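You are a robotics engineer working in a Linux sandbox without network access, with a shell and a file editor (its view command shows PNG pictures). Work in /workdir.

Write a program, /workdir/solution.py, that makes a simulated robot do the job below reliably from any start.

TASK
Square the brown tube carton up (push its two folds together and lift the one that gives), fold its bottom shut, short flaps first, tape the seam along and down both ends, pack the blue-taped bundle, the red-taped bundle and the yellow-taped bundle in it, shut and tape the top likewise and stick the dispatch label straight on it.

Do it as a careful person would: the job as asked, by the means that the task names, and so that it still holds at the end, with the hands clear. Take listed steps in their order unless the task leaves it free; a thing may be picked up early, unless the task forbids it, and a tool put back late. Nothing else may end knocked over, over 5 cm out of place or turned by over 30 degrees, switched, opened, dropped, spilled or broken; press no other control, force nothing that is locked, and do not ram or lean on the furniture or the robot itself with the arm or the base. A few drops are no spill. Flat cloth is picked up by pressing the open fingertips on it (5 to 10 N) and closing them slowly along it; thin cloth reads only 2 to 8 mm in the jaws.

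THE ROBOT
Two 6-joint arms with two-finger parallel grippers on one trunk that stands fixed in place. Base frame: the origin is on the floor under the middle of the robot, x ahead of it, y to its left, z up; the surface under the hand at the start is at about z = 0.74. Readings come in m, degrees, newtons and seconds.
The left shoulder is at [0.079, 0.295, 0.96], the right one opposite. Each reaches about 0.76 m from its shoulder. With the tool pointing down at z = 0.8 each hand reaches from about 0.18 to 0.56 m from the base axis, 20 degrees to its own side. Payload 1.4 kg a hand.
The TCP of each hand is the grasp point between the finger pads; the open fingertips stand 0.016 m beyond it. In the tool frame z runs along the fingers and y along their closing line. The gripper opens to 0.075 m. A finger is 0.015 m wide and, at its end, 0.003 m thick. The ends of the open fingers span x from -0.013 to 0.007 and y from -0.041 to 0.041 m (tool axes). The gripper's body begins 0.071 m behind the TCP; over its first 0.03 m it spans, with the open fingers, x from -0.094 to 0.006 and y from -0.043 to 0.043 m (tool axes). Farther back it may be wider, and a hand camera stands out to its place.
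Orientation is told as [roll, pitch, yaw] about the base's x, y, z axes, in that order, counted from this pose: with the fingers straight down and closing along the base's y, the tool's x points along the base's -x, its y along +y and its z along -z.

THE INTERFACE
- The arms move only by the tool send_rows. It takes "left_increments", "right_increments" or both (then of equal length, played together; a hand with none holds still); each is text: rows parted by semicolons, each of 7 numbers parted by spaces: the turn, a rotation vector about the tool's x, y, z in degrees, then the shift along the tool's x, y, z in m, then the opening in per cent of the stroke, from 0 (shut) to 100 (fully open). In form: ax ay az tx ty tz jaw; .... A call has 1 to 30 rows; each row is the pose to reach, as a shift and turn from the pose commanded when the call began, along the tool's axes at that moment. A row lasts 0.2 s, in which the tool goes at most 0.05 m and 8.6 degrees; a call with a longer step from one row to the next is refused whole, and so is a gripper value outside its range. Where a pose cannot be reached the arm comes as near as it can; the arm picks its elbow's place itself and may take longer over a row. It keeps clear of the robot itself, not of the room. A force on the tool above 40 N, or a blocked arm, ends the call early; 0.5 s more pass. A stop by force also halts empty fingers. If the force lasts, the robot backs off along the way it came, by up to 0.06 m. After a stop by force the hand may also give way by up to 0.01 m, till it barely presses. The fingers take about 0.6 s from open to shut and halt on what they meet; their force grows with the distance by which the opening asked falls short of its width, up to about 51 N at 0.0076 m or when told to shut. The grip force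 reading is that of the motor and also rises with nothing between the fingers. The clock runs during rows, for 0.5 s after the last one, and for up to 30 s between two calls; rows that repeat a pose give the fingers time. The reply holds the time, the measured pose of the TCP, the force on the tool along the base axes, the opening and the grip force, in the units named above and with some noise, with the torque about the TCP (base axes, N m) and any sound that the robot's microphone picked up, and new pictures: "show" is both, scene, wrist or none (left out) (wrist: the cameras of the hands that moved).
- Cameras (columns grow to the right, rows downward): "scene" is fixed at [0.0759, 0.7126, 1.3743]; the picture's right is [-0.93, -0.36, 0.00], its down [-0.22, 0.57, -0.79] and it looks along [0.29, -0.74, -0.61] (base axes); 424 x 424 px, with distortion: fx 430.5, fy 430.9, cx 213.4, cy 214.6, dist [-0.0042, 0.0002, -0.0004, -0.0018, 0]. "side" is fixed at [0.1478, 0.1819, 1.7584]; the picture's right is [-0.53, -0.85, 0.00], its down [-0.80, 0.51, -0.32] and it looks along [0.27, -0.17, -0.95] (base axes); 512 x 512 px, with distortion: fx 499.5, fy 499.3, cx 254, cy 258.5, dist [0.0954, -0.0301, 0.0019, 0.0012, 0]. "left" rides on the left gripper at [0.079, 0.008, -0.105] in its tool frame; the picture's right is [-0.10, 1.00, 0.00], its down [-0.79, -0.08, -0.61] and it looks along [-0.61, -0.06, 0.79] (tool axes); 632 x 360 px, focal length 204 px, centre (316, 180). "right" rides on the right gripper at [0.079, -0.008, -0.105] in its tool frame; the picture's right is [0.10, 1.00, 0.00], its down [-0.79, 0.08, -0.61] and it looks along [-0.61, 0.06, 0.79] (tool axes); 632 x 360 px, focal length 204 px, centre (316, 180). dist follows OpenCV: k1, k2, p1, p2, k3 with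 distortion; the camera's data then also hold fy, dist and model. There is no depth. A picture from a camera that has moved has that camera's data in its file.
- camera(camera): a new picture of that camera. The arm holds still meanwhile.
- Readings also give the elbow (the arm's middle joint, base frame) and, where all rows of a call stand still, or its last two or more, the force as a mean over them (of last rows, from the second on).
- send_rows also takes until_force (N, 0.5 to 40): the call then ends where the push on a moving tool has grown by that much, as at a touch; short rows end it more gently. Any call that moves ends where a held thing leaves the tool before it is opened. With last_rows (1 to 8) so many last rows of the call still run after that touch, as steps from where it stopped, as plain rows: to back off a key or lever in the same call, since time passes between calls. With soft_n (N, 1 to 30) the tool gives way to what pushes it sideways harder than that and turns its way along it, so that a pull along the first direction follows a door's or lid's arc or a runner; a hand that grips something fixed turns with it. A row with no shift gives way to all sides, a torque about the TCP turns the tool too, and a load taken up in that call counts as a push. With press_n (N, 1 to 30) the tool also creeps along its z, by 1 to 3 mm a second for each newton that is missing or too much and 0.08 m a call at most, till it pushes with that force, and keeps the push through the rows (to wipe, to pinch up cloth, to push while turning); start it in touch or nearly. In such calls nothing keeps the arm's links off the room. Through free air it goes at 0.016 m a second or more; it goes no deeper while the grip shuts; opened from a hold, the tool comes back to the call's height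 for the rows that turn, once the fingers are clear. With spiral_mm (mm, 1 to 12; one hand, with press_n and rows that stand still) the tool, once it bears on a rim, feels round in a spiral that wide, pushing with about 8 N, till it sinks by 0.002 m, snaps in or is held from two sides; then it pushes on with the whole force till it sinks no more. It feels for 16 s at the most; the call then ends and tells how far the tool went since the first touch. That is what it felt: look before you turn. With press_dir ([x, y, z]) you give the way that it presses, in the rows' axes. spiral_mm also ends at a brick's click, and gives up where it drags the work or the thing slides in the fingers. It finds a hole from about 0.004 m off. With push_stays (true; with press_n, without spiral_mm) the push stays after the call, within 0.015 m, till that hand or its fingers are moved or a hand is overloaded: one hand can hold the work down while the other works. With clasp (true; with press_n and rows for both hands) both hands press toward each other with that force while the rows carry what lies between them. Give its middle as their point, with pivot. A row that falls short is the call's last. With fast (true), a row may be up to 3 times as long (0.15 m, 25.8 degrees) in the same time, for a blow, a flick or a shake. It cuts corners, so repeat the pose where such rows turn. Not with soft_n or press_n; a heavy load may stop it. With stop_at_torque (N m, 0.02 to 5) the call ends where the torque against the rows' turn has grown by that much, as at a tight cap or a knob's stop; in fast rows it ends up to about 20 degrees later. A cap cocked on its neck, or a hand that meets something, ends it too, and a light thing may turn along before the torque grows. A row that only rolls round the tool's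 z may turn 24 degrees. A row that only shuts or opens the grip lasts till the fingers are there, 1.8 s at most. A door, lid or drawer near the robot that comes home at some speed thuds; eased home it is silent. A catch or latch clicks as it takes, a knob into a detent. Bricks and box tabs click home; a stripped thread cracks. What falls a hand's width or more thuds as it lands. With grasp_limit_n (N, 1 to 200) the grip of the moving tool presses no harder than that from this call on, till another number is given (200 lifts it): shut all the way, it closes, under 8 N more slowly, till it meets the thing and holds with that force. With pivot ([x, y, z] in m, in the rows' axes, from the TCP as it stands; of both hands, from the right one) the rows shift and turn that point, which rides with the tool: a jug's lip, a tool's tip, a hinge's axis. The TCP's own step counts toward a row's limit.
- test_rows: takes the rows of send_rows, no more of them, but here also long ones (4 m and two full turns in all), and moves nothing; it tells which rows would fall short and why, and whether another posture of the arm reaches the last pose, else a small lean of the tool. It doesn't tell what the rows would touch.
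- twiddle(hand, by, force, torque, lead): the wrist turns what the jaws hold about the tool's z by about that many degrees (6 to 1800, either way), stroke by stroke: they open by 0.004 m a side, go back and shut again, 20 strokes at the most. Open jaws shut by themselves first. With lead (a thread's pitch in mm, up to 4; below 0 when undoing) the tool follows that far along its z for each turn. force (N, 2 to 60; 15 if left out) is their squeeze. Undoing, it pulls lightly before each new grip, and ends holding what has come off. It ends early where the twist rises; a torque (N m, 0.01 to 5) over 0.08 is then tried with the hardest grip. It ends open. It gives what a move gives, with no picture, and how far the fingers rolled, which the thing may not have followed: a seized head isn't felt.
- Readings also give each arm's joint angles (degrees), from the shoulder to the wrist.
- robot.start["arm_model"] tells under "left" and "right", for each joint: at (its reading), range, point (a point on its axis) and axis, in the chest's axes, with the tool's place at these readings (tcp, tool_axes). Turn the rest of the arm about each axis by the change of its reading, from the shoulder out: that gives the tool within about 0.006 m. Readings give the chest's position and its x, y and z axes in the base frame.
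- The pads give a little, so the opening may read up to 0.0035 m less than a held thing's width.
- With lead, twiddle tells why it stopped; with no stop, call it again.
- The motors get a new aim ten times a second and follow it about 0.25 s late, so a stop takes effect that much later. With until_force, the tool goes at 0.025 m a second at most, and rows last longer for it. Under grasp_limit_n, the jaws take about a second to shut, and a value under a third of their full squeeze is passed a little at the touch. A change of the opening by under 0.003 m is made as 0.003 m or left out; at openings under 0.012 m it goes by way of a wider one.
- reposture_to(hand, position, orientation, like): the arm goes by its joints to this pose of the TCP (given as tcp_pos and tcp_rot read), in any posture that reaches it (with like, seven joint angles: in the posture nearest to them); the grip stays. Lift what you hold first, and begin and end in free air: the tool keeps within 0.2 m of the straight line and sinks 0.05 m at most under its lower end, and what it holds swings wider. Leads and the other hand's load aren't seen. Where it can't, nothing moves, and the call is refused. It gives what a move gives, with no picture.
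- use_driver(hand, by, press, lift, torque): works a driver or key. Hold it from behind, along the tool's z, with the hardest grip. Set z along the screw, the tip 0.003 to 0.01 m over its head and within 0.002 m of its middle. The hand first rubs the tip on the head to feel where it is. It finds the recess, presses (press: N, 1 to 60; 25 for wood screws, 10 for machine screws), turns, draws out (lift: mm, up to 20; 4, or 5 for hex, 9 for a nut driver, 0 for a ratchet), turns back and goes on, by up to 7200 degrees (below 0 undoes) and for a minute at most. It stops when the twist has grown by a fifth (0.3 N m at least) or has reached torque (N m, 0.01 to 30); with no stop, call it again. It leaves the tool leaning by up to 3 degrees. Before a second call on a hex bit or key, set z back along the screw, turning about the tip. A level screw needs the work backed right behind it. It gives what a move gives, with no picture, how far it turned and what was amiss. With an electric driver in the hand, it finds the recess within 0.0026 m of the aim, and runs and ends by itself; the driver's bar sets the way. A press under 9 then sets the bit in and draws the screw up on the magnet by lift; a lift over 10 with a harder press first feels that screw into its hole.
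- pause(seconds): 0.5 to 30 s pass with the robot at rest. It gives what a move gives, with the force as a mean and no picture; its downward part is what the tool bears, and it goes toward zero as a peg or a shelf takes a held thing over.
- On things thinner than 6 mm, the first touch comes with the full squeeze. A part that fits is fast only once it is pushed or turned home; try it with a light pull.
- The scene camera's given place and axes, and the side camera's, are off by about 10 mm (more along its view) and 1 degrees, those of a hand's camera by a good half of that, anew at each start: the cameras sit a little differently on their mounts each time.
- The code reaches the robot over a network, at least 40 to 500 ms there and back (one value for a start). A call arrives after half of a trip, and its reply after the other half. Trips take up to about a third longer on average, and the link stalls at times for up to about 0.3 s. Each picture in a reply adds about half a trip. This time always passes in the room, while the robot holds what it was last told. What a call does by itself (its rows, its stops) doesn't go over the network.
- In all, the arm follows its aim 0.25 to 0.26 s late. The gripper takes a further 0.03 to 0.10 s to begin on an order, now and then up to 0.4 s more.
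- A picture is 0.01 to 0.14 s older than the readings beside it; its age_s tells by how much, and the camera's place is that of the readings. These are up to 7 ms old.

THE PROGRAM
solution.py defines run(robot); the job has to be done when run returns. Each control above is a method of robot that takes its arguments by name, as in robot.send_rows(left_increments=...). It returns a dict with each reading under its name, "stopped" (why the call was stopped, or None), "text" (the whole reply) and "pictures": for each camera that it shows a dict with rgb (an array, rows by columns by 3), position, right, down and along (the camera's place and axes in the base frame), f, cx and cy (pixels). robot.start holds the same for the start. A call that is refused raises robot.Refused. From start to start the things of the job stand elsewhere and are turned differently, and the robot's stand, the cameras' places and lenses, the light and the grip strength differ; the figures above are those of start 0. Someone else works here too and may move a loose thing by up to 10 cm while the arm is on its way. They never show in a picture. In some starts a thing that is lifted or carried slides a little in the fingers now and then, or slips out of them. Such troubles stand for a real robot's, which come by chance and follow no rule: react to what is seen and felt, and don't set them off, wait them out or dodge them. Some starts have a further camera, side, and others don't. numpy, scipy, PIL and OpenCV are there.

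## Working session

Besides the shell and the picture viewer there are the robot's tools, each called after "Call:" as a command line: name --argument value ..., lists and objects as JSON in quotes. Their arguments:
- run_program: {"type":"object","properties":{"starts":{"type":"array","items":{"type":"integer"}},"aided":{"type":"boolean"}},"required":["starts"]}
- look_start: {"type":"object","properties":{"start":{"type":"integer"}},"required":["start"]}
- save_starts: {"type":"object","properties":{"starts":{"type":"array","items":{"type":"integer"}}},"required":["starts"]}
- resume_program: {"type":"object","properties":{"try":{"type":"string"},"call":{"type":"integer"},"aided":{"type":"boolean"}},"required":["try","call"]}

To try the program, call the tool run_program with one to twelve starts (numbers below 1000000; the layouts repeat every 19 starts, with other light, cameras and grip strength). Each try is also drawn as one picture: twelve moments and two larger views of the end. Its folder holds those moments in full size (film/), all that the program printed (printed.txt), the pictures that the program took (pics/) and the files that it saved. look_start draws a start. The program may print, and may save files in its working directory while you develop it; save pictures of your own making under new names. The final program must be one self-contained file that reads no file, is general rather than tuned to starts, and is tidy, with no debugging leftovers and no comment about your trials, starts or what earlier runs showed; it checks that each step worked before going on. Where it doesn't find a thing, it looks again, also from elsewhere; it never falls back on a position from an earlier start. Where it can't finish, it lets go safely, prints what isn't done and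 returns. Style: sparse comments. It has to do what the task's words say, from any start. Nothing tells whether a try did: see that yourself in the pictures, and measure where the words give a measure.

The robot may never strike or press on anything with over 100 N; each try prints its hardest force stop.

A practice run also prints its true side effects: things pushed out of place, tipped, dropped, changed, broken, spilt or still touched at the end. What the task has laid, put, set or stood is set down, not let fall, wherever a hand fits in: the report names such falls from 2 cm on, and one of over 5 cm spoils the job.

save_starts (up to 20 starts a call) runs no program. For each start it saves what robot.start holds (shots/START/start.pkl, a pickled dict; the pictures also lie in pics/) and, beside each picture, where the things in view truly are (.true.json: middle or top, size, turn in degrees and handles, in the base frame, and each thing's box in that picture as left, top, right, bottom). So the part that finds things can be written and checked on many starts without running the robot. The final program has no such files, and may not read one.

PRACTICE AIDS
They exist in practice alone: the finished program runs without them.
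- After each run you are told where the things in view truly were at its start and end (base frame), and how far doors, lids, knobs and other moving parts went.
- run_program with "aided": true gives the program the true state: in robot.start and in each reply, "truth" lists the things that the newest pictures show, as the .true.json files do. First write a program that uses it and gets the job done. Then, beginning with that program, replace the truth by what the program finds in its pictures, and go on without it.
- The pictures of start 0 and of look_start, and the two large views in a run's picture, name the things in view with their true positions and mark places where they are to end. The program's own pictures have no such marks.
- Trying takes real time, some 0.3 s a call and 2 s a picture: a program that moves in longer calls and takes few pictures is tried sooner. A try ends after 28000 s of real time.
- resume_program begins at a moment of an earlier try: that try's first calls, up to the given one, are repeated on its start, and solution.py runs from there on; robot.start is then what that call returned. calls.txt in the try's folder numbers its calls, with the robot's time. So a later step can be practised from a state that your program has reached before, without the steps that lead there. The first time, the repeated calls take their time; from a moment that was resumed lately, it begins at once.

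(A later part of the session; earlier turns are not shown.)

```bash
cd /workdir && cat src/80_closing.py
```

```text
# ---------------------------------------------------------------- folding the flaps

FOLDING_SPOTS = dict(x=(0.28, 0.39, 0.58), y=(-0.2, 0.02, 0.25), yaw=(65, 97, 125))
TAPING_SPOTS = dict(x=(0.28, 0.44, 0.62), y=(-0.32, -0.04, 0.25), yaw=(100, 145, 185))


class Folding(Opening):
    @plan(swing=(-20, 0, 20), lean=(66, 72, 76), along=(-0.02, 0, 0.02))
    def creasing(self, carton, k, c):
        hand, R = "left" if k else "right", carton.wall(k).R @ aim(c.swing, c.lean)

        def edge(angle):
            return with_point(EDGE, carton.flap(k, angle) @ vec(0, c.along, FLAP - 0.002), R)

        arm = self.stance(hand, edge(column(0, 0, 40, 80)).moved(z=column(0.04, 0, 0, 0)))
        ease = least(self.ease(arm), 10 + self.ease(arm, avoid=[*carton.walls(), carton.leaf(1), carton.leaf(3)]))
        return SimpleNamespace(ease=ease, hand=hand, edge=edge, ready={hand: (edge(carton.flaps[k]).moved(z=0.04), 0)})

    def crease(self, k):
        """From across the carton, the fingers' sloping edge bears down on a short flap, which slides inward along it."""
        m = self.prepare(self.creasing, k)
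        hand, first = m.hand, self.carton.flaps[k]
        angles = np.linspace(first, 82, 9)
        down = m.edge(angles)
        self.move(0.1, **{hand: m.edge(first).moved(z=0.008)})
        self.move(0.05, **{hand: pushing(hand, down, np.interp(angles - first, (0, 10, 35), (3, 5, 7))[:, None] * down.R[:, 0], EDGE)})
        self.move(0.1, **{hand: [m.edge(vec(65, 45, 25)), m.edge(10).moved(z=0.04)]})
        self.bend(**{OTHER[hand]: 52})
        self.review([hand], *self.guesses())

    def bend(self, **angles):
        self.place(self.carton.but(flaps=[angles.get(name, angle) for name, angle in zip(SIDES, self.carton.flaps)]))

    # ------------------------------------------------------------ the long flaps, pinched

    def pinching(self, carton, k, hand, c, last):
        side, first = 1 if (k == 3) == (hand == "left") else -1, carton.flaps[k]

        def grip(angle, at=carton.at):
            return pinch(carton.but(at=at).flap(k, angle), side * c.along, 0.058, -side, c.lean)

        arm = self.stance(hand, grip(first + column(0, 0, 0.5, 1) * (last - first)).along(z=column(-0.045, 0, 0, 0)), 20)
        ease = self.ease(arm, avoid=[carton.leaf(4 - k)], touch=[*carton.walls(), carton.leaf(0), carton.leaf(2)])
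        return SimpleNamespace(ease=ease, k=k, hand=hand, grip=grip, ready={hand: (grip(first).along(z=-0.045), 40)})

    def roll(self, m, angles, down):
        self.move(0.05, 20, **{m.hand: pushing(m.hand, m.grip(vec(*angles), self.carton.at), -np.reshape(down, (-1, 1)) * UP)})
        if not 0.001 < self.width(m.hand) < 0.008:
            raise Trouble("the flap is not in the fingers")

    def nip(self, m):
        self.move(0.06, **{m.hand: m.grip(self.carton.flaps[m.k])})
        self.grip(m.hand, 0)
        self.roll(m, [self.carton.flaps[m.k]], 0)

    def leave(self, m, angle):
        pose = m.grip(angle, self.carton.at)
        self.move(0.05, 20, **{m.hand: pose})
        self.grip(m.hand, 30)
        self.move(0.08, **{m.hand: pose.along(z=-0.045)})
        self.bend(**{SIDES[m.k]: angle})
        self.review([m.hand], *self.guesses())

    @plan(lean=(40, 74, 95), along=(0.07, 0.088, 0.1), swing=(-8, 0, 18), last=(56, 75, 75))
    def trapping(self, carton, c):
        def across(angle, lean, out=0.0):
            return with_point(LENS, carton.flap(2, angle).moved(z=CARD) @ vec(0.002 + out, -0.015, 0.058), carton.frame.R @ aim(c.swing, lean))

        m = self.pinching(carton, 3, "left", c, c.last)
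        m.across, m.away = across, across(90, 46).moved(*np.moveaxis(toward(carton.at, column(0, -0.05), column(0.015, 0.03), column(0.03, 0.1)), -1, 0))
        right = self.stance("right", across(column(40, 70, 100, 100), column(72, 78, 40, 40), column(0.035, 0, 0, 0)))
        m.ease = least(m.ease, 8 + self.ease(self.stance("left", m.grip(column(0, 0, 0, 40))), right), self.ease(self.stance("right", m.away)))
        m.ready["right"] = (across(carton.flaps[2] - 8, 72, 0.03), 0)
        return m

    def trap(self):
        """The right hand holds both short flaps down, with its tip and its camera, while the left rolls the far flap over them."""
        m = self.prepare(self.trapping)
        self.nip(m)
        angles, leans, forces = np.array([(40, 72, 0), (55, 75, 3), (70, 78, 4), (85, 78, 4), (90, 62, 4), (95, 46, 5), (100, 40, 5)], float).T
        self.move(0.05, 20, right=pushing("right", m.across(angles, leans), -forces[:, None] * self.carton.flap(2, angles).R[..., 0], LENS))
        self.roll(m, np.linspace(self.carton.flaps[3], 40, 5), 7)
        self.move(0.1, right=m.away)
        self.roll(m, (*np.linspace(48, m.c.last, 4), m.c.last, 50, 42), (7, 8, 9, 9, 9, 5, 2.5))
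        self.bend(left=86, right=86)
        self.leave(m, 32)

    @plan(lean=(20, 74, 95), along=(0.04, 0.088, 0.1), last=(56, 68, 68))
    def rolling(self, carton, k, hand, c):
        return self.pinching(carton, k, hand, c, c.last)

    def roll_in(self, k, hand):
        m = self.prepare(self.rolling, k, hand)
        self.nip(m)
        self.roll(m, (*np.linspace(self.carton.flaps[k], m.c.last, 8), m.c.last, 50, 40), (6, 8, *[9] * 7, 5, 2))
        self.leave(m, 30)

    @plan(lean=(10, 74, 95), along=(0.03, 0.088, 0.1))
    def hauling(self, carton, k, hand, goal, c):
        angle = 48 * (carton.flaps[k] > 15)
        m, on_way = self.pinching(carton, k, hand, c, angle), carton.but(at=carton.at.blend(goal, column(0.25, 0.5, 0.75, 1)))
        arms = self.stance(hand, m.grip(angle, on_way.at)), self.stance(hand, m.grip(carton.flaps[k], goal).along(z=column(0, -0.045)), 30)
        m.ease, m.angle = least(m.ease, *map(self.ease, arms), self.room(on_way.bulk(0.06)), self.support(on_way.bulk()) + 25), angle
        return m

    def haul(self, k, hand, goal):
        """Takes the carton along by a flap; an open tube would be drawn askew, so it is carried."""
        m = self.prepare(self.hauling, k, hand, goal)
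        lifted = not m.angle and not self.carton.sealed
        self.nip(m)
        for _ in range(3):
            at = self.carton.at
            far, turned = at.gap(goal)
            if far < 0.008 and turned < 2.5:
                break
            pull = 5.0 * self.carton.sealed * unit(goal.p - at.p) * min(1.0, far / 0.01) + (1.0 if lifted else -2.5) * UP
            on_way = m.grip(m.angle, at.blend(goal, np.linspace(0, 1, 9))).moved(z=0.015 * lifted)
            self.move(0.06, 20, **{hand: pushing(hand, on_way, pull)})
            self.place(self.carton.but(at=goal))
            self.roll(m, [m.angle], 0 if lifted else 2.5)
            grip, tool, angle = goal.inv() @ m.grip(m.angle, goal), self.tool(hand), self.carton.flaps[k]
            yaw = (tool @ grip.inv()).yaw
            self.place(self.carton.but(at=spot(*(tool.p - rz(yaw) @ grip.p)[:2], yaw)))
            self.bend(**{SIDES[k]: m.angle})
            if not self.inspect([hand], 1.5):
                raise Trouble("the carton has not followed")
            self.bend(**{SIDES[k]: angle})
        self.leave(m, self.carton.flaps[k])

    def stands_well(self, uses, enough=5, **ranges):
        """Tells whether the open carton's spot suits these uses; if not, hauls it to a better one."""
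        eases = {(k, hand): self.best(self.hauling, self.carton, k, hand, self.carton.at).ease for k in (3, 1) for hand in HANDS}
        k, hand = (3, "left") if eases[3, "left"] > 5 else max(eases, key=eases.get)
        return self.well_placed(uses, enough, self.hauling, self.haul, k, hand, **ranges)

    @plan(along=(-0.06, 0, 0.06, 2), left_swing=(-88, 45, 88, 1), right_swing=(-88, 45, 88, 1), left_lean=(15, 40, 70), right_lean=(15, 40, 70))
    def flattening(self, carton, c):
        def tip(hand, share, out=0.0):
            k, along, R = (3, c.along, aim(180 + c.left_swing, c.left_lean)) if hand == "left" else (1, -c.along, aim(180 + c.right_swing, c.right_lean))
            flap = carton.flap(k, carton.flaps[k] + share * (90 - carton.flaps[k]))
            return with_point(TIP, flap @ vec(0.005 + out, along, 0.052), carton.wall(k).R @ R), -flap.R[..., 0]

        arms = [self.stance(hand, tip(hand, column(0, 0, 1), column(0.025, 0, 0))[0]) for hand in HANDS]
        return SimpleNamespace(ease=self.ease(*arms, touch=carton.boxes()), tip=tip, ready={hand: (tip(hand, 0, 0.025)[0], 0) for hand in HANDS})

    def flatten(self):
        """Pressed right down from both sides at once, the long flaps spring back less far."""
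        m = self.prepare(self.flattening)
        shares, forces = column(0, 0.2, 0.4, 0.6, 0.8, 1, 1, 1, 0.7, 0.45, 0.3), column(0, 2.5, 5, 7, 8, 10, 13, 13, 5, 1.5, 0)
        paths = {hand: m.tip(hand, shares) for hand in HANDS}
        self.move(0.05, **{hand: [pushing(hand, pose, forces[..., None] * inward), m.tip(hand, 0.3, 0.035)[0]] for hand, (pose, inward) in paths.items()})
        self.bend(near=50, far=50)
        self.review(HANDS, *self.guesses())

    def folding_uses(self, carton):
        creased = carton.but(at=carton.at.turned(rz(0 if carton.sealed else -5)), flaps=CREASED)
        return [(self.creasing, carton, 2), (self.creasing, carton, 0), (self.trapping, creased)]


# ---------------------------------------------------------------- taping

NOSE = ROLLER + GUN_MIDDLE * UP
GUN_UPRIGHT = np.array([[-1.0, 0, 0], [0, 0, 1], [0, 1, 0]])

# Where the roller's axis is when it touches an end wall or the top, and how far down the ends it goes.
END, TOP, LOWEST = LENGTH / 2 + CARD + 0.012, CARD / 2 + 0.012, -0.058

# The roller's way: place along the seam, height, the gun's tilt, and the push along and down. It rounds the edges lightly.
UP_THE_END = [(-END - 0.015, LOWEST, 75, 0, 0), (-END, LOWEST, 75, 1, 0), (-END, LOWEST, 75, 5.2, 0), (-END, -0.007, 75, 5.2, 0)]
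ONTO_THE_TOP = [(-END, -0.005, 75, 1, 0), (-END, 0.009, 75, 0, 0), (-0.128, TOP + 0.004, 75, 0, 0), (-0.114, TOP + 0.004, 74, 0, 0),
                (-0.11, TOP, 73, 0, 1), (-0.109, TOP, 73, 0, 7.5), (-0.025, TOP, 70, 0, 7.5)]
ALONG_THE_TOP = [(0.04, TOP, 55, 0, 7.5), (0.1, TOP, 35, 0, 7.5)]
OVER_THE_EDGE = [(0.116, TOP, 32, 0, 7), (0.116, TOP, 32, 0, 1), (0.133, TOP + 0.002, 30, 0, 0), (END + 0.008, 0.004, 30, 0, 0), (END + 0.008, -0.012, 30, 0, 0),
                 (END, -0.012, 30, -1, 0), (END, -0.014, 30, -5.7, 0)]
DOWN_THE_END = [(END, LOWEST, 30, -5.7, 0)]


def gun_grip(backward, lean, along=-0.061):
    return Pose(vec(along, -0.017, GUN_MIDDLE - 0.006), aim(180 * backward, lean))


class Taping(Folding):
    @plan(along=(-0.14, -0.062, -0.06, 8), lean=(-10, 10, 50))
    def turning(self, at, goal, c):
        grip, on_way = gun_grip(False, c.lean, c.along), at.blend(goal, column(0, 0, 0.33, 0.66, 1, 1))
        arm = self.stance("right", on_way.moved(z=column(0.05, 0, 0, 0, 0, 0.05)) @ grip, GUN.jaw)
        boxes = GUN.boxes(at.blend(goal, column(0.33, 0.66, 1)))
        clear = [8 + 1000 * self.carton.bulk(FLAP).distance(box.points((3, 2, 1))).min(-1) for box in boxes]
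        ease = least(self.ease(arm, avoid=self.boxes["carton"], without=[GUN.name]) + 5, *clear, *[self.room(box, [GUN.name]) for box in boxes],
                     self.support(Box(on_way, (-0.03, -0.04, 0), (0.09, 0.05, 0))))
        return SimpleNamespace(ease=ease, grip=grip, ready={"right": ((at @ grip).moved(z=0.05), GUN.jaw)})

    @plan(lean=(-12, 0, 12))
    def wielding(self, at, c):
        grip = gun_grip(True, c.lean)
        arm = self.stance("right", at.moved(z=column(0.1, 0)) @ grip, GUN.jaw)
        ease = self.ease(arm, avoid=self.boxes["carton"], without=[GUN.name])
        return SimpleNamespace(ease=ease, grip=grip, ready={"right": ((at @ grip).moved(z=0.06), GUN.jaw)})

    def turn_gun(self, goal):
        """Draws the gun along the table by its handle."""
        grip = self.grasp(GUN, self.turning, goal).grip
        at = self.at[GUN.name]
        self.hold("right", grip, GUN.balls, GUN.weight / 3)
        self.move(0.05, 20, right=at.blend(goal, np.linspace(0, 1, 5)) @ grip)
        self.hold("right")
        self.exact(0.003, right=goal @ grip)
        self.lay(GUN, goal)

    def take_gun(self, lean):
        """Taping needs the hand the other way round on the handle than the gun's place allows, so it is turned first."""
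        if self.best(self.wielding, self.at[GUN.name], lean=(lean, lean, lean)).ease < 8:
            at, held = self.at[GUN.name], plan(lean=(lean, lean, lean))(lambda at, c: self.wielding(at, c))
            x, y, yaw = *at.p[:2], at.yaw
            self.turn_gun(self.best_spot(lambda goal: [(self.turning, at, goal), (held, goal)], x=(0.22, x, 0.7), y=(-0.65, y, 0), yaw=(20, 65, 150))[0])
        self.lift(GUN, self.wielding, lean=(lean, lean, lean))

    @plan(lean=(-12, 0, 12), astride_at=(0.05, 0.06, 0.085), astride_swing=(-25, 0, 25), astride_lean=(30, 40, 72),
          aside_at=(-0.03, 0.01, 0.04), aside_swing=(-15, 30, 75), aside_lean=(20, 35, 72))
    def taping(self, carton, c):
        frame, grip = carton.frame, self.grips.get(GUN.name) or gun_grip(True, c.lean)
        held = np.column_stack([gun_grip(True, np.mean(c.lean)).inv() @ GUN.balls[:, :3], GUN.balls[:, 3]])

        def gun(x, z, tilt):
            return frame @ with_point(NOSE, vec(x, 0, z), ry(-np.asarray(tilt)) @ GUN_UPRIGHT) @ grip

        def astride(z):
            off_middle = FLAP * (sin(carton.flaps[3]) - sin(carton.flaps[1])) / 2 * np.clip(z / 0.045, 0, 1)
            return frame @ with_point(TIP, vec(c.astride_at, off_middle, z), aim(180 + c.astride_swing, c.astride_lean))

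        def aside(z, y=-0.02):
            return frame @ with_point(TIP, vec(c.aside_at, y, z), aim(90 + c.aside_swing, c.aside_lean))

        early = self.stance("right", gun(column(-0.175, -END, -0.122, -0.03), column(0, LOWEST, TOP, TOP), column(75, 75, 72, 70)), 29, held)
        late = self.stance("right", gun(column(-0.03, 0.04, 0.1, END, END, END + 0.035), column(TOP, TOP, TOP, LOWEST, LOWEST, -0.05), column(70, 55, 35, 30, 57, 57)), 29, held)
        ease = least(self.ease(early, self.stance("left", astride(column(0.09, 0.005, 0.005, 0.03)), 50)),
                     self.ease(late, self.stance("left", aside(column(0.04, 0.04, 0, 0, 0, 0), column(-0.085, -0.085, *[-0.02] * 4)))))
        return SimpleNamespace(ease=ease, gun=gun, astride=astride, aside=aside, roller=grip.inv() @ NOSE, error=np.zeros(3),
                               ready={"right": (gun(-0.175, 0, 75), 0), "left": (astride(0.09), 100)})

    def draw(self, m, way):
        """Leads the roller along a way. Gives the sounds: the tape rips as it is laid, and snaps when it is cut or torn."""
        x, z, tilt, along, down = np.array(way, float).T
        self.sounds = []
        self.move(0.035, 15, right=pushing("right", m.gun(x, z, tilt), toward(self.carton.at, self.firmness * along, 0, -down), m.roller))
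        return self.sounds

    def follow(self, m, axis, touched):
        """Takes the carton to be where the roller touches it: it may have slid, and the reckoning is a little off."""
        error = (self.carton.frame.inv() @ self.tool("right") @ m.roller)[axis] - touched
        self.place(self.carton.but(at=self.carton.at.along(*np.clip(error, -0.012, (0.05, 0, 0.012)) * np.eye(3)[axis])))
        return self.suited(self.taping, self.carton, m.c)

    def bear_down(self, hand, pose):
        """Presses as hard as the soft arm can without counting as blocked."""
        self.move(0.08, **{hand: pushing(hand, pose, -11 * UP)})
        room = min(np.divide(MOST_BEYOND, self.told[hand].gap(self.reading(hand))))
        self.move(0.08, **{hand: pushing(hand, pose, -min(11 * room, 20) * UP)})

    def straddle(self, step, *given, **paths):
        """The flaps may slip out from between the left fingers as they go down, which stops a move but does no harm."""
        try:
            step(*given, **paths)
        except Trouble as trouble:
            if "(left hand): the held thing left" not in str(trouble):
                raise
            self.anchor("left")
            step(*given, **paths)

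    def tape(self):
        """The left hand holds the long flaps down, then the carton, while the right draws the gun up, along and down."""
        lean = self.best(self.taping, self.carton).c.lean
        self.take_gun(lean)
        self.lay_tape(lean)

    def lay_tape(self, lean):
        m = self.prepare(self.taping, lean=lean)
        self.check_grip(GUN, *HANDS)
        m = self.suited(self.taping, self.carton, m.c)
        for z, down, jaw in ((0.062, 0, 100), (0.045, 6, 100), (0.035, 9, 75), (0.025, 11, 58), (0.015, 11, 45), (0.005, 11, 35)):
            self.straddle(self.move, 0.05, jaw={"left": jaw}, left=pushing("left", m.astride(z), -down * UP))
        self.straddle(self.bear_down, "left", m.astride(0.003))
        up = self.draw(m, UP_THE_END)
        m = self.follow(m, 0, -END)
        self.draw(m, ONTO_THE_TOP[:1])
        self.straddle(self.move, 0.2, left=pushing("left", m.astride(0.003), -12 * UP))
        top = self.draw(m, ONTO_THE_TOP[1:])
        self.straddle(self.move, 0.1, left=[m.astride(0.01), m.astride(0.05)])
        self.move(0.15, jaw={"left": 0}, left=m.aside(0.04, -0.085))
        self.place(self.carton.but(flaps=SHUT))
        self.inspect(["left"])
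        top += self.draw(self.suited(self.taping, self.carton, m.c), ALONG_THE_TOP)
        m = self.follow(m, 2, TOP)
        self.move(0.1, left=[m.aside(0.025), m.aside(0.008)])
        self.bear_down("left", m.aside(0.002))
        top += self.draw(m, OVER_THE_EDGE)
        down = self.draw(m, DOWN_THE_END)
        cut = any("snap" in self.draw(m, [(END, LOWEST, tilt, -5, 0)]) for tilt in (44, 52, 58, 64))
        self.draw(m, [(END, LOWEST, 52, 0, 0), (END + 0.035, LOWEST + 0.01, 57, 0, 0)])
        self.move(0.2, left=[m.aside(0.005), m.aside(0.05)])
        self.place(self.carton.but(at=spot(*self.carton.at.p[:2], self.carton.at.yaw)))
        self.strip_whole = cut and all("rip" in part and "snap" not in part for part in (up, top, down))
        self.rest("left")
        self.lay(GUN, self.at[GUN.name])
        self.review(["left"], *self.guesses())
        if not self.taped():
            self.firmness = min(1.3, self.firmness + 0.1)
            raise Trouble("the tape does not run along the seam and down both ends")

    def taped(self):
        return self.strip_whole and min(self.carton.flaps) > 78

    def shut(self):
        left, near, right, far = self.carton.flaps
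        if min(left, right) < 70:
            k = 2 if right < 25 else 0 if left < 25 else None
            if k is not None and far < 15:
                if self.stands_well(lambda carton: [(self.creasing, carton, k)], 0, **FOLDING_SPOTS):
                    self.crease(k)
            elif self.stands_well(lambda carton: [(self.trapping, carton)], 2, **FOLDING_SPOTS):
                self.trap()
        elif min(near, far) < 15:
            k = 1 if near < far else 3
            hand = max(HANDS, key=lambda hand: self.best(self.rolling, self.carton, k, hand).ease)
            if self.stands_well(lambda carton: [(self.rolling, carton, k, hand)], 2, **FOLDING_SPOTS):
                self.roll_in(k, hand)
        elif self.stands_well(lambda carton: [(self.taping, carton), (self.flattening, carton)], 5, **TAPING_SPOTS):
            self.flatten() if sin(near) + sin(far) < 1.38 else self.tape()

    def folding_spot(self, lying, hand, *more):
        def uses(at):
            upright = Carton(at, 90, OPEN, lying.sealed)
            return [*self.folding_uses(upright), (self.standing, lying, hand, at), *[(method, upright) for method in more]]

        return self.best_spot(uses, **FOLDING_SPOTS)

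    def raise_up(self, *more):
        if self.carton.corner < 68:
            return self.open_up()
        hand = "right" if self.best(self.grasping, self.carton, "right").ease > 5 else max(HANDS, key=lambda hand: self.best(self.grasping, self.carton, hand).ease)
        self.stand(hand, self.folding_spot(self.carton, hand, *more)[0])

    def stand_up(self, *more):
        self.persist(lambda: not isinstance(self.carton, Lying), lambda: self.raise_up(*more))

    def close(self):
        self.strip_whole, self.firmness = False, 1.1 if self.carton.sealed else 1.0
        self.persist(self.taped, self.shut, 8)
```

```bash
cd /workdir && cat src/65_planning.py src/30_motion.py
```

```text
# ---------------------------------------------------------------- planning

EITHER = (-1, 0, 1, 0)


def plan(**ranges):
    """Marks a method that works a motion out, and rates its ease, for values within these ranges."""
    def mark(method):
        method.ranges = ranges
        return method
    return mark


def sign(value):
    return np.where(value < 0, -1.0, 1.0)


class Planner(Eyes):
    def __init__(self, robot):
        super().__init__(robot)
        self.grips, self.homes, self.moves, self.confirmed = {}, {}, 0, None

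    def best(self, method, *given, **ranges):
        return self.suited(method, *given, search(lambda c: [method(*given, c).ease], effort=2, **{**method.ranges, **ranges}))

    def suited(self, method, *given):
        motion = method(*given)
        motion.c, motion.ease = given[-1], np.min(motion.ease)
        return motion

    def best_spot(self, uses, **ranges):
        """The spot that suits all its uses, each a planning method with its arguments. Gives the spot and its ease.

        Each spot tries several variants of each use; those that did well at good spots are bred on."""
        rng, stock, variants = np.random.default_rng(3), {}, 8

        def score(c):
            eases, fittest = [], []
            for k, (method, *given) in enumerate(uses(spot(*[np.repeat(v, variants) for v in (c.x, c.y, c.yaw)]))):
                low, wished, high, _, named = spans(method.ranges)
                size = (len(c.x) * variants, len(low))
                parents = rng.choice(stock.get(k, [wished]), size[0]) + rng.normal(size=size) * (high - low) * rng.choice((0, 0.04, 0.12), size)
                trials = np.where(rng.random(size) < (0.08 if stock else 0.7), rng.uniform(low, high, size), np.clip(parents, low, high))
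                ease = method(*given, named(trials.T)).ease.reshape(-1, variants)
                eases.append(ease.max(1))
                fittest.append(trials.reshape(*ease.shape, -1)[np.arange(len(ease)), ease.argmax(1)])
            good = np.argsort(-np.minimum(eases, 15).sum(0))[:len(c.x) // 4]
            stock.update({k: trials[good] for k, trials in enumerate(fittest)})
            return eases

        c = search(score, effort=2, **ranges)
        return spot(c.x, c.y, c.yaw), c.ease

    def well_placed(self, uses, enough, moving, move, *given, **ranges):
        """Tells whether the carton's spot suits some uses; if there is a clearly better one, moves it there instead."""
        carton = self.carton
        ease = min(self.best(*use).ease for use in uses(carton))
        if ease < max(enough - 4 * self.moves, -6):
            goal, better = self.best_spot(lambda at: [*uses(carton.but(at=at)), (moving, carton, *given, at)], **ranges)
            if better > ease + 4:
                self.moves += 1
                move(*given, goal)
                return False
        self.moves = 0
        return True

    def room(self, box, without=()):
        """The ease for a thing that fills this box."""
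        points = box.points((7, 5, 3))
        gaps = [np.minimum(other.distance(points).min(-1), box.distance(other.points()).min(-1)) for other in self.obstacles("carton", *without)]
        return least(*[8 + 1000 * gap for gap in gaps])

    def support(self, box):
        """How far inside the edge of table and bench a box stands."""
        cells = np.round((box.points((5, 3, 1)) - PLAN[0, 0]) / CELL).astype(int)
        return least(1000 * self.footing[tuple(np.clip(cells[..., k], 0, PLAN.shape[k] - 1) for k in range(2))].min(-1))

    # ------------------------------------------------------------ keeping track of things

    def place(self, carton):
        self.carton = carton
        self.boxes["carton"] = carton.boxes()

    def fit(self, guess, views, doubt, reaches):
        def carton(v):
            return guess.but(at=spot(*v[:3]), corner=v[3], flaps=v[4:])

        values = np.array([*guess.at.p[:2], guess.at.yaw, guess.corner, *guess.flaps])
        fit = adjust(lambda v: carton(v).shapes(), values, np.multiply((0.01, 0.01, 3, 3, 4, 4, 4, 4), doubt), views, reaches)
        fit.carton = carton(fit.values)
        return fit

    def inspect(self, hands, doubt=1):
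        """Corrects the carton's place and shape from where the cameras are now. Tells whether they show it about as expected."""
        fit = self.fit(self.carton, self.shoot(*hands, *self.fixed), doubt, (20, 10, 5, 3))
        if fit.share > 0.6:
            self.place(fit.carton)
        return fit.share > 0.6

    def review(self, hands, *others):
        """Sees what has become of the carton: what was expected, or else one of the others."""
        if not self.inspect(hands, 2):
            self.locate(self.carton, *others)

    def locate(self, *guesses):
        """Looks for the carton with the hands clear, wherever near its guessed places it may be."""
        guesses, views = guesses or [self.carton], []
        for attempt in range(3):
            for hand in HANDS:
                target = guesses[0].frame @ vec(0, 0, -DEPTH / 2)
                if self.peer(hand, target, slope=(20, 55 - 12 * attempt, 80), distance=(0.25, 0.36, 0.6), avoid=self.wary(0.06)):
                    views += self.shoot(hand)
            views += self.shoot(*self.fixed)
            fits = [self.fit(guess, views, 3, (24, 12, 6, 3)) for guess in guesses]
            if max(fit.share for fit in fits) < 0.75:
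                shifts = np.arange(-0.15, 0.16, 0.03)
                trials = [guess.but(at=guess.at.moved(x, y).turned(rz(turn)))
                          for guess in guesses for x in shifts for y in shifts for turn in (-40, -20, 0, 20, 40)]
                trials.sort(key=lambda trial: -overlap(views, *trial.shapes()[0]))
                fits += [self.fit(trial, views, 4, (30, 20, 12, 6, 3)) for trial in trials[:5]]
            fit = max(fits, key=lambda fit: fit.share * fit.matched)
            if fit.share > 0.65:
                return self.place(fit.carton)
        raise Trouble("the carton cannot be made out")

    def wary(self, margin):
        points = np.vstack([box.points() for box in self.boxes["carton"]])
        return [Box(Pose(), points.min(0) - margin, points.max(0) + margin)]

    def check(self, thing, *hands):
        """Corrects a thing's place from where the cameras are now; if it has gone, finds it anew and says so."""
        at, views = self.at[thing.name], self.shoot(*hands, *self.fixed)
        fit = adjust(lambda v: thing.shapes(spot(*v)), (*at.p[:2], at.yaw), (0.008, 0.008, 3), views, (14, 7, 4, 3))
        if fit.share > thing.share and fit.matched > 15:
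            self.note(thing, fit.values)
            return at.gap(self.at[thing.name])[0] < 0.015
        if at is self.confirmed:
            return True
        self.look_for(thing)
        self.confirmed = self.at[thing.name] if at.gap(self.at[thing.name])[0] < 0.01 else None
        return False

    def look_for(self, thing):
        near, views = self.at[thing.name].p, []
        for hand in sorted(HANDS, key=lambda hand: norm(ROOT[hand] - near)) * 2:
            if self.peer(hand, near, slope=(35, 50 if views else 70, 89), distance=(0.22, 0.33, 0.6), avoid=[LOW_DOWN]):
                views += self.shoot(hand, *self.fixed)
                place = self.spy(thing, views, near)
                if place is not None:
                    return self.note(thing, place)
        for more in self.sweep():
            views += more
            place = self.spy(thing, views)
            if place is not None:
                return self.note(thing, place)
        raise Trouble("the %s is nowhere to be seen" % thing.name)

    # ------------------------------------------------------------ getting there and away

    def rest(self, *hands):
        for hand in hands or HANDS:
            if self.aimed(hand).gap(REST[hand])[0] > 0.01:
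                self.go(hand, REST[hand])

    def stand_by(self, motion):
        """Takes the hands to where a motion begins, and a hand that it does not use out of the way."""
        if motion.ease < -7:
            raise Trouble("there is no room for the arms")
        for hand in set(HANDS) - set(motion.ready):
            self.rest(hand)
        for hand, (pose, jaw) in motion.ready.items():
            jaw = self.jaw[hand] if self.load[hand][0] else jaw
            self.grip(hand, jaw)
            if self.stance(hand, pose, jaw, self.held[hand]).apart(self.stance(OTHER[hand])) < min(motion.ease, 30) - 2:
                self.rest(OTHER[hand])
            self.go(hand, pose)

    def prepare(self, method, *given, **ranges):
        """Plans a motion at the carton, goes to its beginning, and suits it to what is seen from there."""
        motion = self.best(method, self.carton, *given, **ranges)
        self.stand_by(motion)
        expected = self.carton
        if not self.inspect(motion.ready) or expected.at.gap(self.carton.at)[0] > 0.02:
            raise Trouble("the carton is not where it was")
        return self.suited(method, self.carton, *given, motion.c)

    def withdraw(self):
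        """Lets go of the carton and draws the hands back from whatever they touch."""
        for hand in HANDS:
            self.told[hand] = self.reading(hand)
            self.anchor(hand)
            if min(self.stance(hand).gap(box) for box in [TABLE_TOP, *self.obstacles("trunk")]) > 20:
                continue
            if 0.001 < self.width(hand) < 0.008:
                self.grip(hand, 40)
            tool, other = self.tool(hand), self.stance(OTHER[hand])
            away = lambda c: tool.along(z=-c.back).moved(z=c.up)

            def score(c):
                arm = self.stance(hand, away(c), self.jaw[hand], self.held[hand])
                return [self.ease(arm, beside=other, avoid=[TABLE_TOP, *self.boxes.get("carton", ())])]

            try:
                self.move(0.06, **{hand: away(search(score, back=(0, 0.05, 0.09), up=(0, 0.02, 0.12)))})
            except Trouble:
                pass

    # ------------------------------------------------------------ carrying things

    def holds(self, thing):
        return self.width(thing.hand) > thing.widths[0]

    def grasp(self, thing, method, *given, **ranges):
        """Closes the fingers on a thing on the table."""
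        hand = thing.hand
        for _ in range(5):
            motion = self.best(method, self.at[thing.name], *given, **ranges)
            self.stand_by(motion)
            if not self.check(thing, hand):
                continue
            self.homes.setdefault(thing.name, self.at[thing.name])
            pose = self.at[thing.name] @ motion.grip
            self.move(0.08, **{hand: [pose.moved(z=0.04), pose.moved(z=0.01)]})
            self.exact(0.002, **{hand: pose})
            if self.tool(hand).gap(pose)[0] < 0.006:
                self.grip(hand, 0, thing.squeeze)
            if self.holds(thing) and self.width(hand) < thing.widths[1]:
                self.grips[thing.name] = motion.grip
                self.hold(hand, motion.grip, thing.balls, thing.weight)
                del self.boxes[thing.name]
                return motion
            self.grip(hand, thing.jaw)
            self.move(0.1, **{hand: pose.moved(z=0.06)})
            self.look_for(thing)
        raise Trouble("the %s cannot be taken hold of" % thing.name)

    def lift(self, thing, method, *given, **ranges):
        grip = self.grasp(thing, method, *given, **ranges).grip
        self.move(0.06, **{thing.hand: (self.at[thing.name] @ grip).moved(z=0.025)})
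        self.check_grip(thing, thing.hand)

    def views_of_load(self, hand, *cameras):
        balls, self.held[hand] = self.held[hand], NOTHING
        views = self.shoot(*cameras, *self.fixed)
        self.held[hand] = balls
        return views

    def check_grip(self, thing, *hands):
        """Sees how a carried thing has slid between the pads. A little is allowed for; after more it has to be taken anew."""
        views, tool, meant = self.views_of_load(thing.hand, *hands), self.tool(thing.hand), self.grips[thing.name]
        if not self.holds(thing):
            raise Trouble("the %s has slipped out" % thing.name)
        fits = [adjust(lambda v: thing.shapes(tool @ nudge(v) @ meant.inv()), (0, 0, down, 0, tilt, 0), (0.006, 0.002, 0.005, 1.5, 4, 1), views, (24, 12, 6, 3))
                for down, tilt in ((0, 0), (0.012, 0), (0.026, 0), (0, -12), (0, 12))]
        fit = max(fits, key=lambda fit: fit.share * (1.25 if fit is fits[0] else 1))
        if fit.share > 0.5 and fit.matched > 15:
            self.grips[thing.name] = meant @ nudge(fit.values * (1, 0, 1, 0, 1, 0)).inv()
            self.hold(thing.hand, self.grips[thing.name], thing.balls, thing.weight)
            if norm(fit.values[:3]) > 0.012 or abs(fit.values[4]) > 7:
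                raise Trouble("the %s has slid in the fingers" % thing.name)
        return fit

    def set_down(self, thing, pose, jaw):
        """Lowers a thing from just above its place, and lets go."""
        self.move(0.05, **{thing.hand: pose.moved(z=0.006)})
        self.hold(thing.hand)
        self.move(0.05, **{thing.hand: pose})
        self.grip(thing.hand, jaw)
        del self.grips[thing.name]

    def lay(self, thing, goal):
        pose = goal @ self.grips[thing.name]
        if self.aimed(thing.hand).gap(pose)[0] > 0.035:
            self.go(thing.hand, pose.moved(z=0.03))
        self.set_down(thing, pose, thing.jaw)
        self.note(thing, (*goal.p[:2], goal.yaw))
        self.move(0.1, **{thing.hand: pose.moved(z=0.06)})
        self.check(thing, thing.hand)

    def free_hands(self):
        """Lays a carried thing back where it was, or finds it where it has fallen."""
        lost = {}
        for thing in (GUN, *BUNDLES):
            if thing.name in self.grips and not self.holds(thing):
                lost[thing.name] = self.tool(thing.hand) @ self.grips.pop(thing.name).inv()
                self.note(thing, (*lost[thing.name].p[:2], lost[thing.name].yaw))
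                self.hold(thing.hand)
        self.withdraw()
        for thing in (GUN, *BUNDLES):
            if thing.name in self.grips:
                self.lay(thing, self.at[thing.name])
            elif thing.name in lost:
                self.look_for(thing)

    def guesses(self):
        carton = self.carton
        if isinstance(carton, Lying):
            return [carton] + [carton.but(corner=corner) for corner in (88, 45, 20, 4) if not carton.sealed]
        return [carton] + [carton.but(flaps=flaps) for flaps in FLAP_STAGES]

    def persist(self, done, advance, patience=6):
        """Takes step after step, looking afresh after any trouble, until the result is there."""
        troubles = []
        while len(troubles) < patience:
            try:
                if troubles:
                    self.free_hands()
                    self.locate(*self.guesses())
                for _ in range(14):
                    if done():
                        return
                    advance()
                raise Trouble("the steps lead nowhere")
            except (Trouble, self.robot.Refused) as trouble:
                troubles.append(trouble)
        raise Trouble(troubles[-1])


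# ---------------------------------------------------------------- motion

class Arms:
    """Moves the arms in true coordinates: the joints' offsets are taken off orders and put on readings."""

    def __init__(self, robot):
        self.robot, self.reply = robot, robot.start
        self.offset = {hand: np.zeros(6) for hand in HANDS}
        self.told = {hand: self.reading(hand) for hand in HANDS}
        self.jaw = {hand: min(100.0, 100 * self.width(hand) / STROKE) for hand in HANDS}
        self.held = {hand: NOTHING for hand in HANDS}
        self.load = {hand: (0.0, TIP) for hand in HANDS}
        self.adrift, self.sounds = set(HANDS), []
        self.boxes = {"trunk": TRUNK}

    def reading(self, hand):
        R = Rotation.from_euler("xyz", self.reply[hand + "_tcp_rot"], degrees=True).as_matrix()
        return Pose(self.reply[hand + "_tcp_pos"], R @ DOWN)

    def width(self, hand):
        return self.reply[hand + "_width"]

    def true_joints(self, hand, pose):
        q = solve(hand, pose)[0] + self.offset[hand]
        return q + sag(hand, q)

    def hold(self, hand, grip=Pose(), balls=NOTHING, weight=0.0):
        """Notes what the hand carries: the tool's pose and some balls, both in the thing's axes."""
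        self.held[hand] = np.column_stack([grip.inv() @ balls[:, :3], balls[:, 3]])
        self.load[hand] = (weight, grip.inv() @ vec(0, 0, 0.025))

    def give(self, hand, q):
        weight, middle = self.load[hand]
        return act(levers(hand, q, middle), weight * UP) / STIFFNESS

    def orders(self, hand, path):
        """What to command for a path; each joint is aimed a little beyond its goal, to make up for its friction."""
        before, lag = self.true_joints(hand, self.reading(hand)), 0.0
        for q in [solve(hand, pose)[0] for part in path for pose in part.listed()]:
            before, lag = q, np.clip(lag + 6 * (q - before), -1, 1)
            yield tool_at(hand, np.clip(q + lag * FRICTION_LAG + self.give(hand, q) - sag(hand, q) - self.offset[hand], LOW + 0.5, HIGH - 0.5))

    def tool(self, hand):
        return tool_at(hand, self.true_joints(hand, self.reading(hand)))

    def aimed_joints(self, hand):
        q = self.true_joints(hand, self.told[hand])
        return q - self.give(hand, q)

    def aimed(self, hand):
        return tool_at(hand, self.aimed_joints(hand))

    def felt(self, hand, point=TIP):
        """The force with which that point of the tool pushes, from how far the joints give."""
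        q = self.true_joints(hand, self.reading(hand))
        give = (self.aimed_joints(hand) - q) / LAG_SPREAD
        return np.linalg.lstsq(levers(hand, q, point) / (STIFFNESS * LAG_SPREAD)[:, None], give, rcond=None)[0]

    def stance(self, hand, pose=None, jaw=0.0, held=NOTHING):
        if pose is None:
            return Stance(hand, self.true_joints(hand, self.reading(hand)), self.jaw[hand], self.held[hand])
        q, reach = solve(hand, pose)
        return Stance(hand, q, jaw, held, reach)

    def obstacles(self, *without):
        return [box for name, group in self.boxes.items() if name not in without for box in group]

    def ease(self, *stances, beside=None, touch=(), avoid=(), without=()):
        """The least gap in mm, where a degree to a joint's limit counts as three; the fingers may touch some boxes."""
        boxes = self.obstacles("carton", *without)
        scores = [stances[0].apart(other) for other in (*stances[1:], beside) if other]
        for s in stances:
            q = s.q - self.offset[s.hand]
            scores += [5 + 3 * np.minimum(q - LOW, HIGH - q).min(-1), 4 + 1500 * s.reach]
            scores += [s.gap(box) for box in (*boxes, *avoid)] + [s.gap(box, FINGERS) for box in (TABLE_TOP, *touch)]
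        return least(*scores)

    def send(self, rows, **options):
        count = len(next(iter(rows.values())))
        for first in range(0, count, 30):
            parts, texts = {hand: todo[first:first + 30] for hand, todo in rows.items()}, {}
            for hand, part in parts.items():
                steps = self.told[hand].inv() @ stacked([pose for pose, _ in part])
                texts[hand + "_increments"] = ";".join("%.3f %.3f %.3f %.5f %.5f %.5f %.1f" % (*turn, *shift, jaw)
                                                       for turn, shift, (_, jaw) in zip(rotvec(steps.R), steps.p, part))
            self.reply = self.robot.send_rows(**texts, **options)
            self.sounds += re.findall(r"\w+", "".join(re.findall("heard:(.*)", self.reply["text"])))
            for hand, part in parts.items():
                self.told[hand], self.jaw[hand] = part[-1]
            if self.reply["stopped"] or "out of reach" in self.reply["text"]:
                self.told.update({hand: self.reading(hand) for hand in rows})
                self.adrift.update(rows)
                raise Trouble("a move was cut short (%s)" % (self.reply["stopped"] or "out of reach"))

    def move(self, speed=0.1, turn=30.0, jaw=None, **paths):
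        """The hands pass their poses in step."""
        paths = {hand: [self.told[hand], *self.orders(hand, path if isinstance(path, list) else [path])] for hand, path in paths.items()}
        rows = {hand: [] for hand in paths}
        for k in range(1, max(map(len, paths.values()))):
            legs = {hand: (path[min(k, len(path)) - 1], path[min(k, len(path) - 1)]) for hand, path in paths.items()}
            far, turned = np.max([a.gap(b) for a, b in legs.values()], 0)
            count = max(1, math.ceil(5 * max(far / speed, turned / turn)))
            for hand, (a, b) in legs.items():
                opening = (jaw or {}).get(hand, self.jaw[hand])
                rows[hand] += [(pose, opening) for pose in a.blend(b, np.arange(1, count + 1) / count).listed()]
        self.send(rows)

    def grip(self, hand, jaw, force=200):
        if jaw != self.jaw[hand]:
            self.send({hand: [(self.told[hand], jaw)]}, grasp_limit_n=force)

    def exact(self, tolerance=0.0012, speed=0.05, **poses):
        """Brings the tools closely to their poses in free air."""
        for _ in range(3):
            if poses:
                self.move(speed, **poses)
            poses = {hand: pose for hand, pose in poses.items() if (np.abs(self.tool(hand).p - pose.p) > tolerance).any()}

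    def feel_table(self, **poses):
        """Presses fingertips lightly on the table. Gives for each hand how much higher than reckoned it meets it."""
        self.move(0.05, **{hand: [pose.moved(z=0.008), pushing(hand, pose, -3 * UP)] for hand, pose in poses.items()})
        errors = {hand: (self.tool(hand) @ TIP - pose @ TIP)[2] for hand, pose in poses.items()}
        return {hand: error if error > -0.007 else 0.0 for hand, error in errors.items()}

    def anchor(self, hand):
        """After a stop the commanded pose is known only roughly; an absolute order settles it."""
        try:
            self.reply = self.robot.reposture_to(hand=hand, position=list(self.reply[hand + "_tcp_pos"]),
                                                 orientation=list(self.reply[hand + "_tcp_rot"]),
                                                 like=list(self.reply[hand + "_joint angles"]))
            self.adrift.discard(hand)
        except self.robot.Refused:
            pass

    def go(self, hand, goal, speed=0.24, without=()):
        """Travels to a pose round whatever is in the way."""
        if hand in self.adrift:
            self.told[hand] = self.reading(hand)
            self.anchor(hand)
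        other = self.stance(OTHER[hand])
        boxes = [TABLE_TOP, *self.obstacles(*without)]

        def clearance(q):
            s, read = Stance(hand, q, self.jaw[hand], self.held[hand]), q - self.offset[hand]
            return np.min([6 * np.minimum(read - LOW, HIGH - read).min(-1), s.apart(other)] + [s.gap(box) for box in boxes], 0)

        for gap in (25, 12, 4):
            way = route(clearance, self.stance(hand).q, solve(hand, goal)[0], gap)
            if way:
                break
        else:
            raise Trouble("no way for the %s hand" % hand)
        poses, speed = [], min(speed, 0.15) if self.load[hand][0] else speed
        for a, b in zip(way, way[1:]):
            fine = np.linspace(a, b, 21)
            far, turned = 20 * np.max(tool_at(hand, fine[:-1]).gap(tool_at(hand, fine[1:])), 1)
            count = max(1, math.ceil(max(far / 0.19, turned / 33) / speed))
            poses += [tool_at(hand, np.linspace(a, b, count + 1)[1:]), tool_at(hand, b)]
        self.move(0.245, 42, **{hand: poses[:-1]})
```

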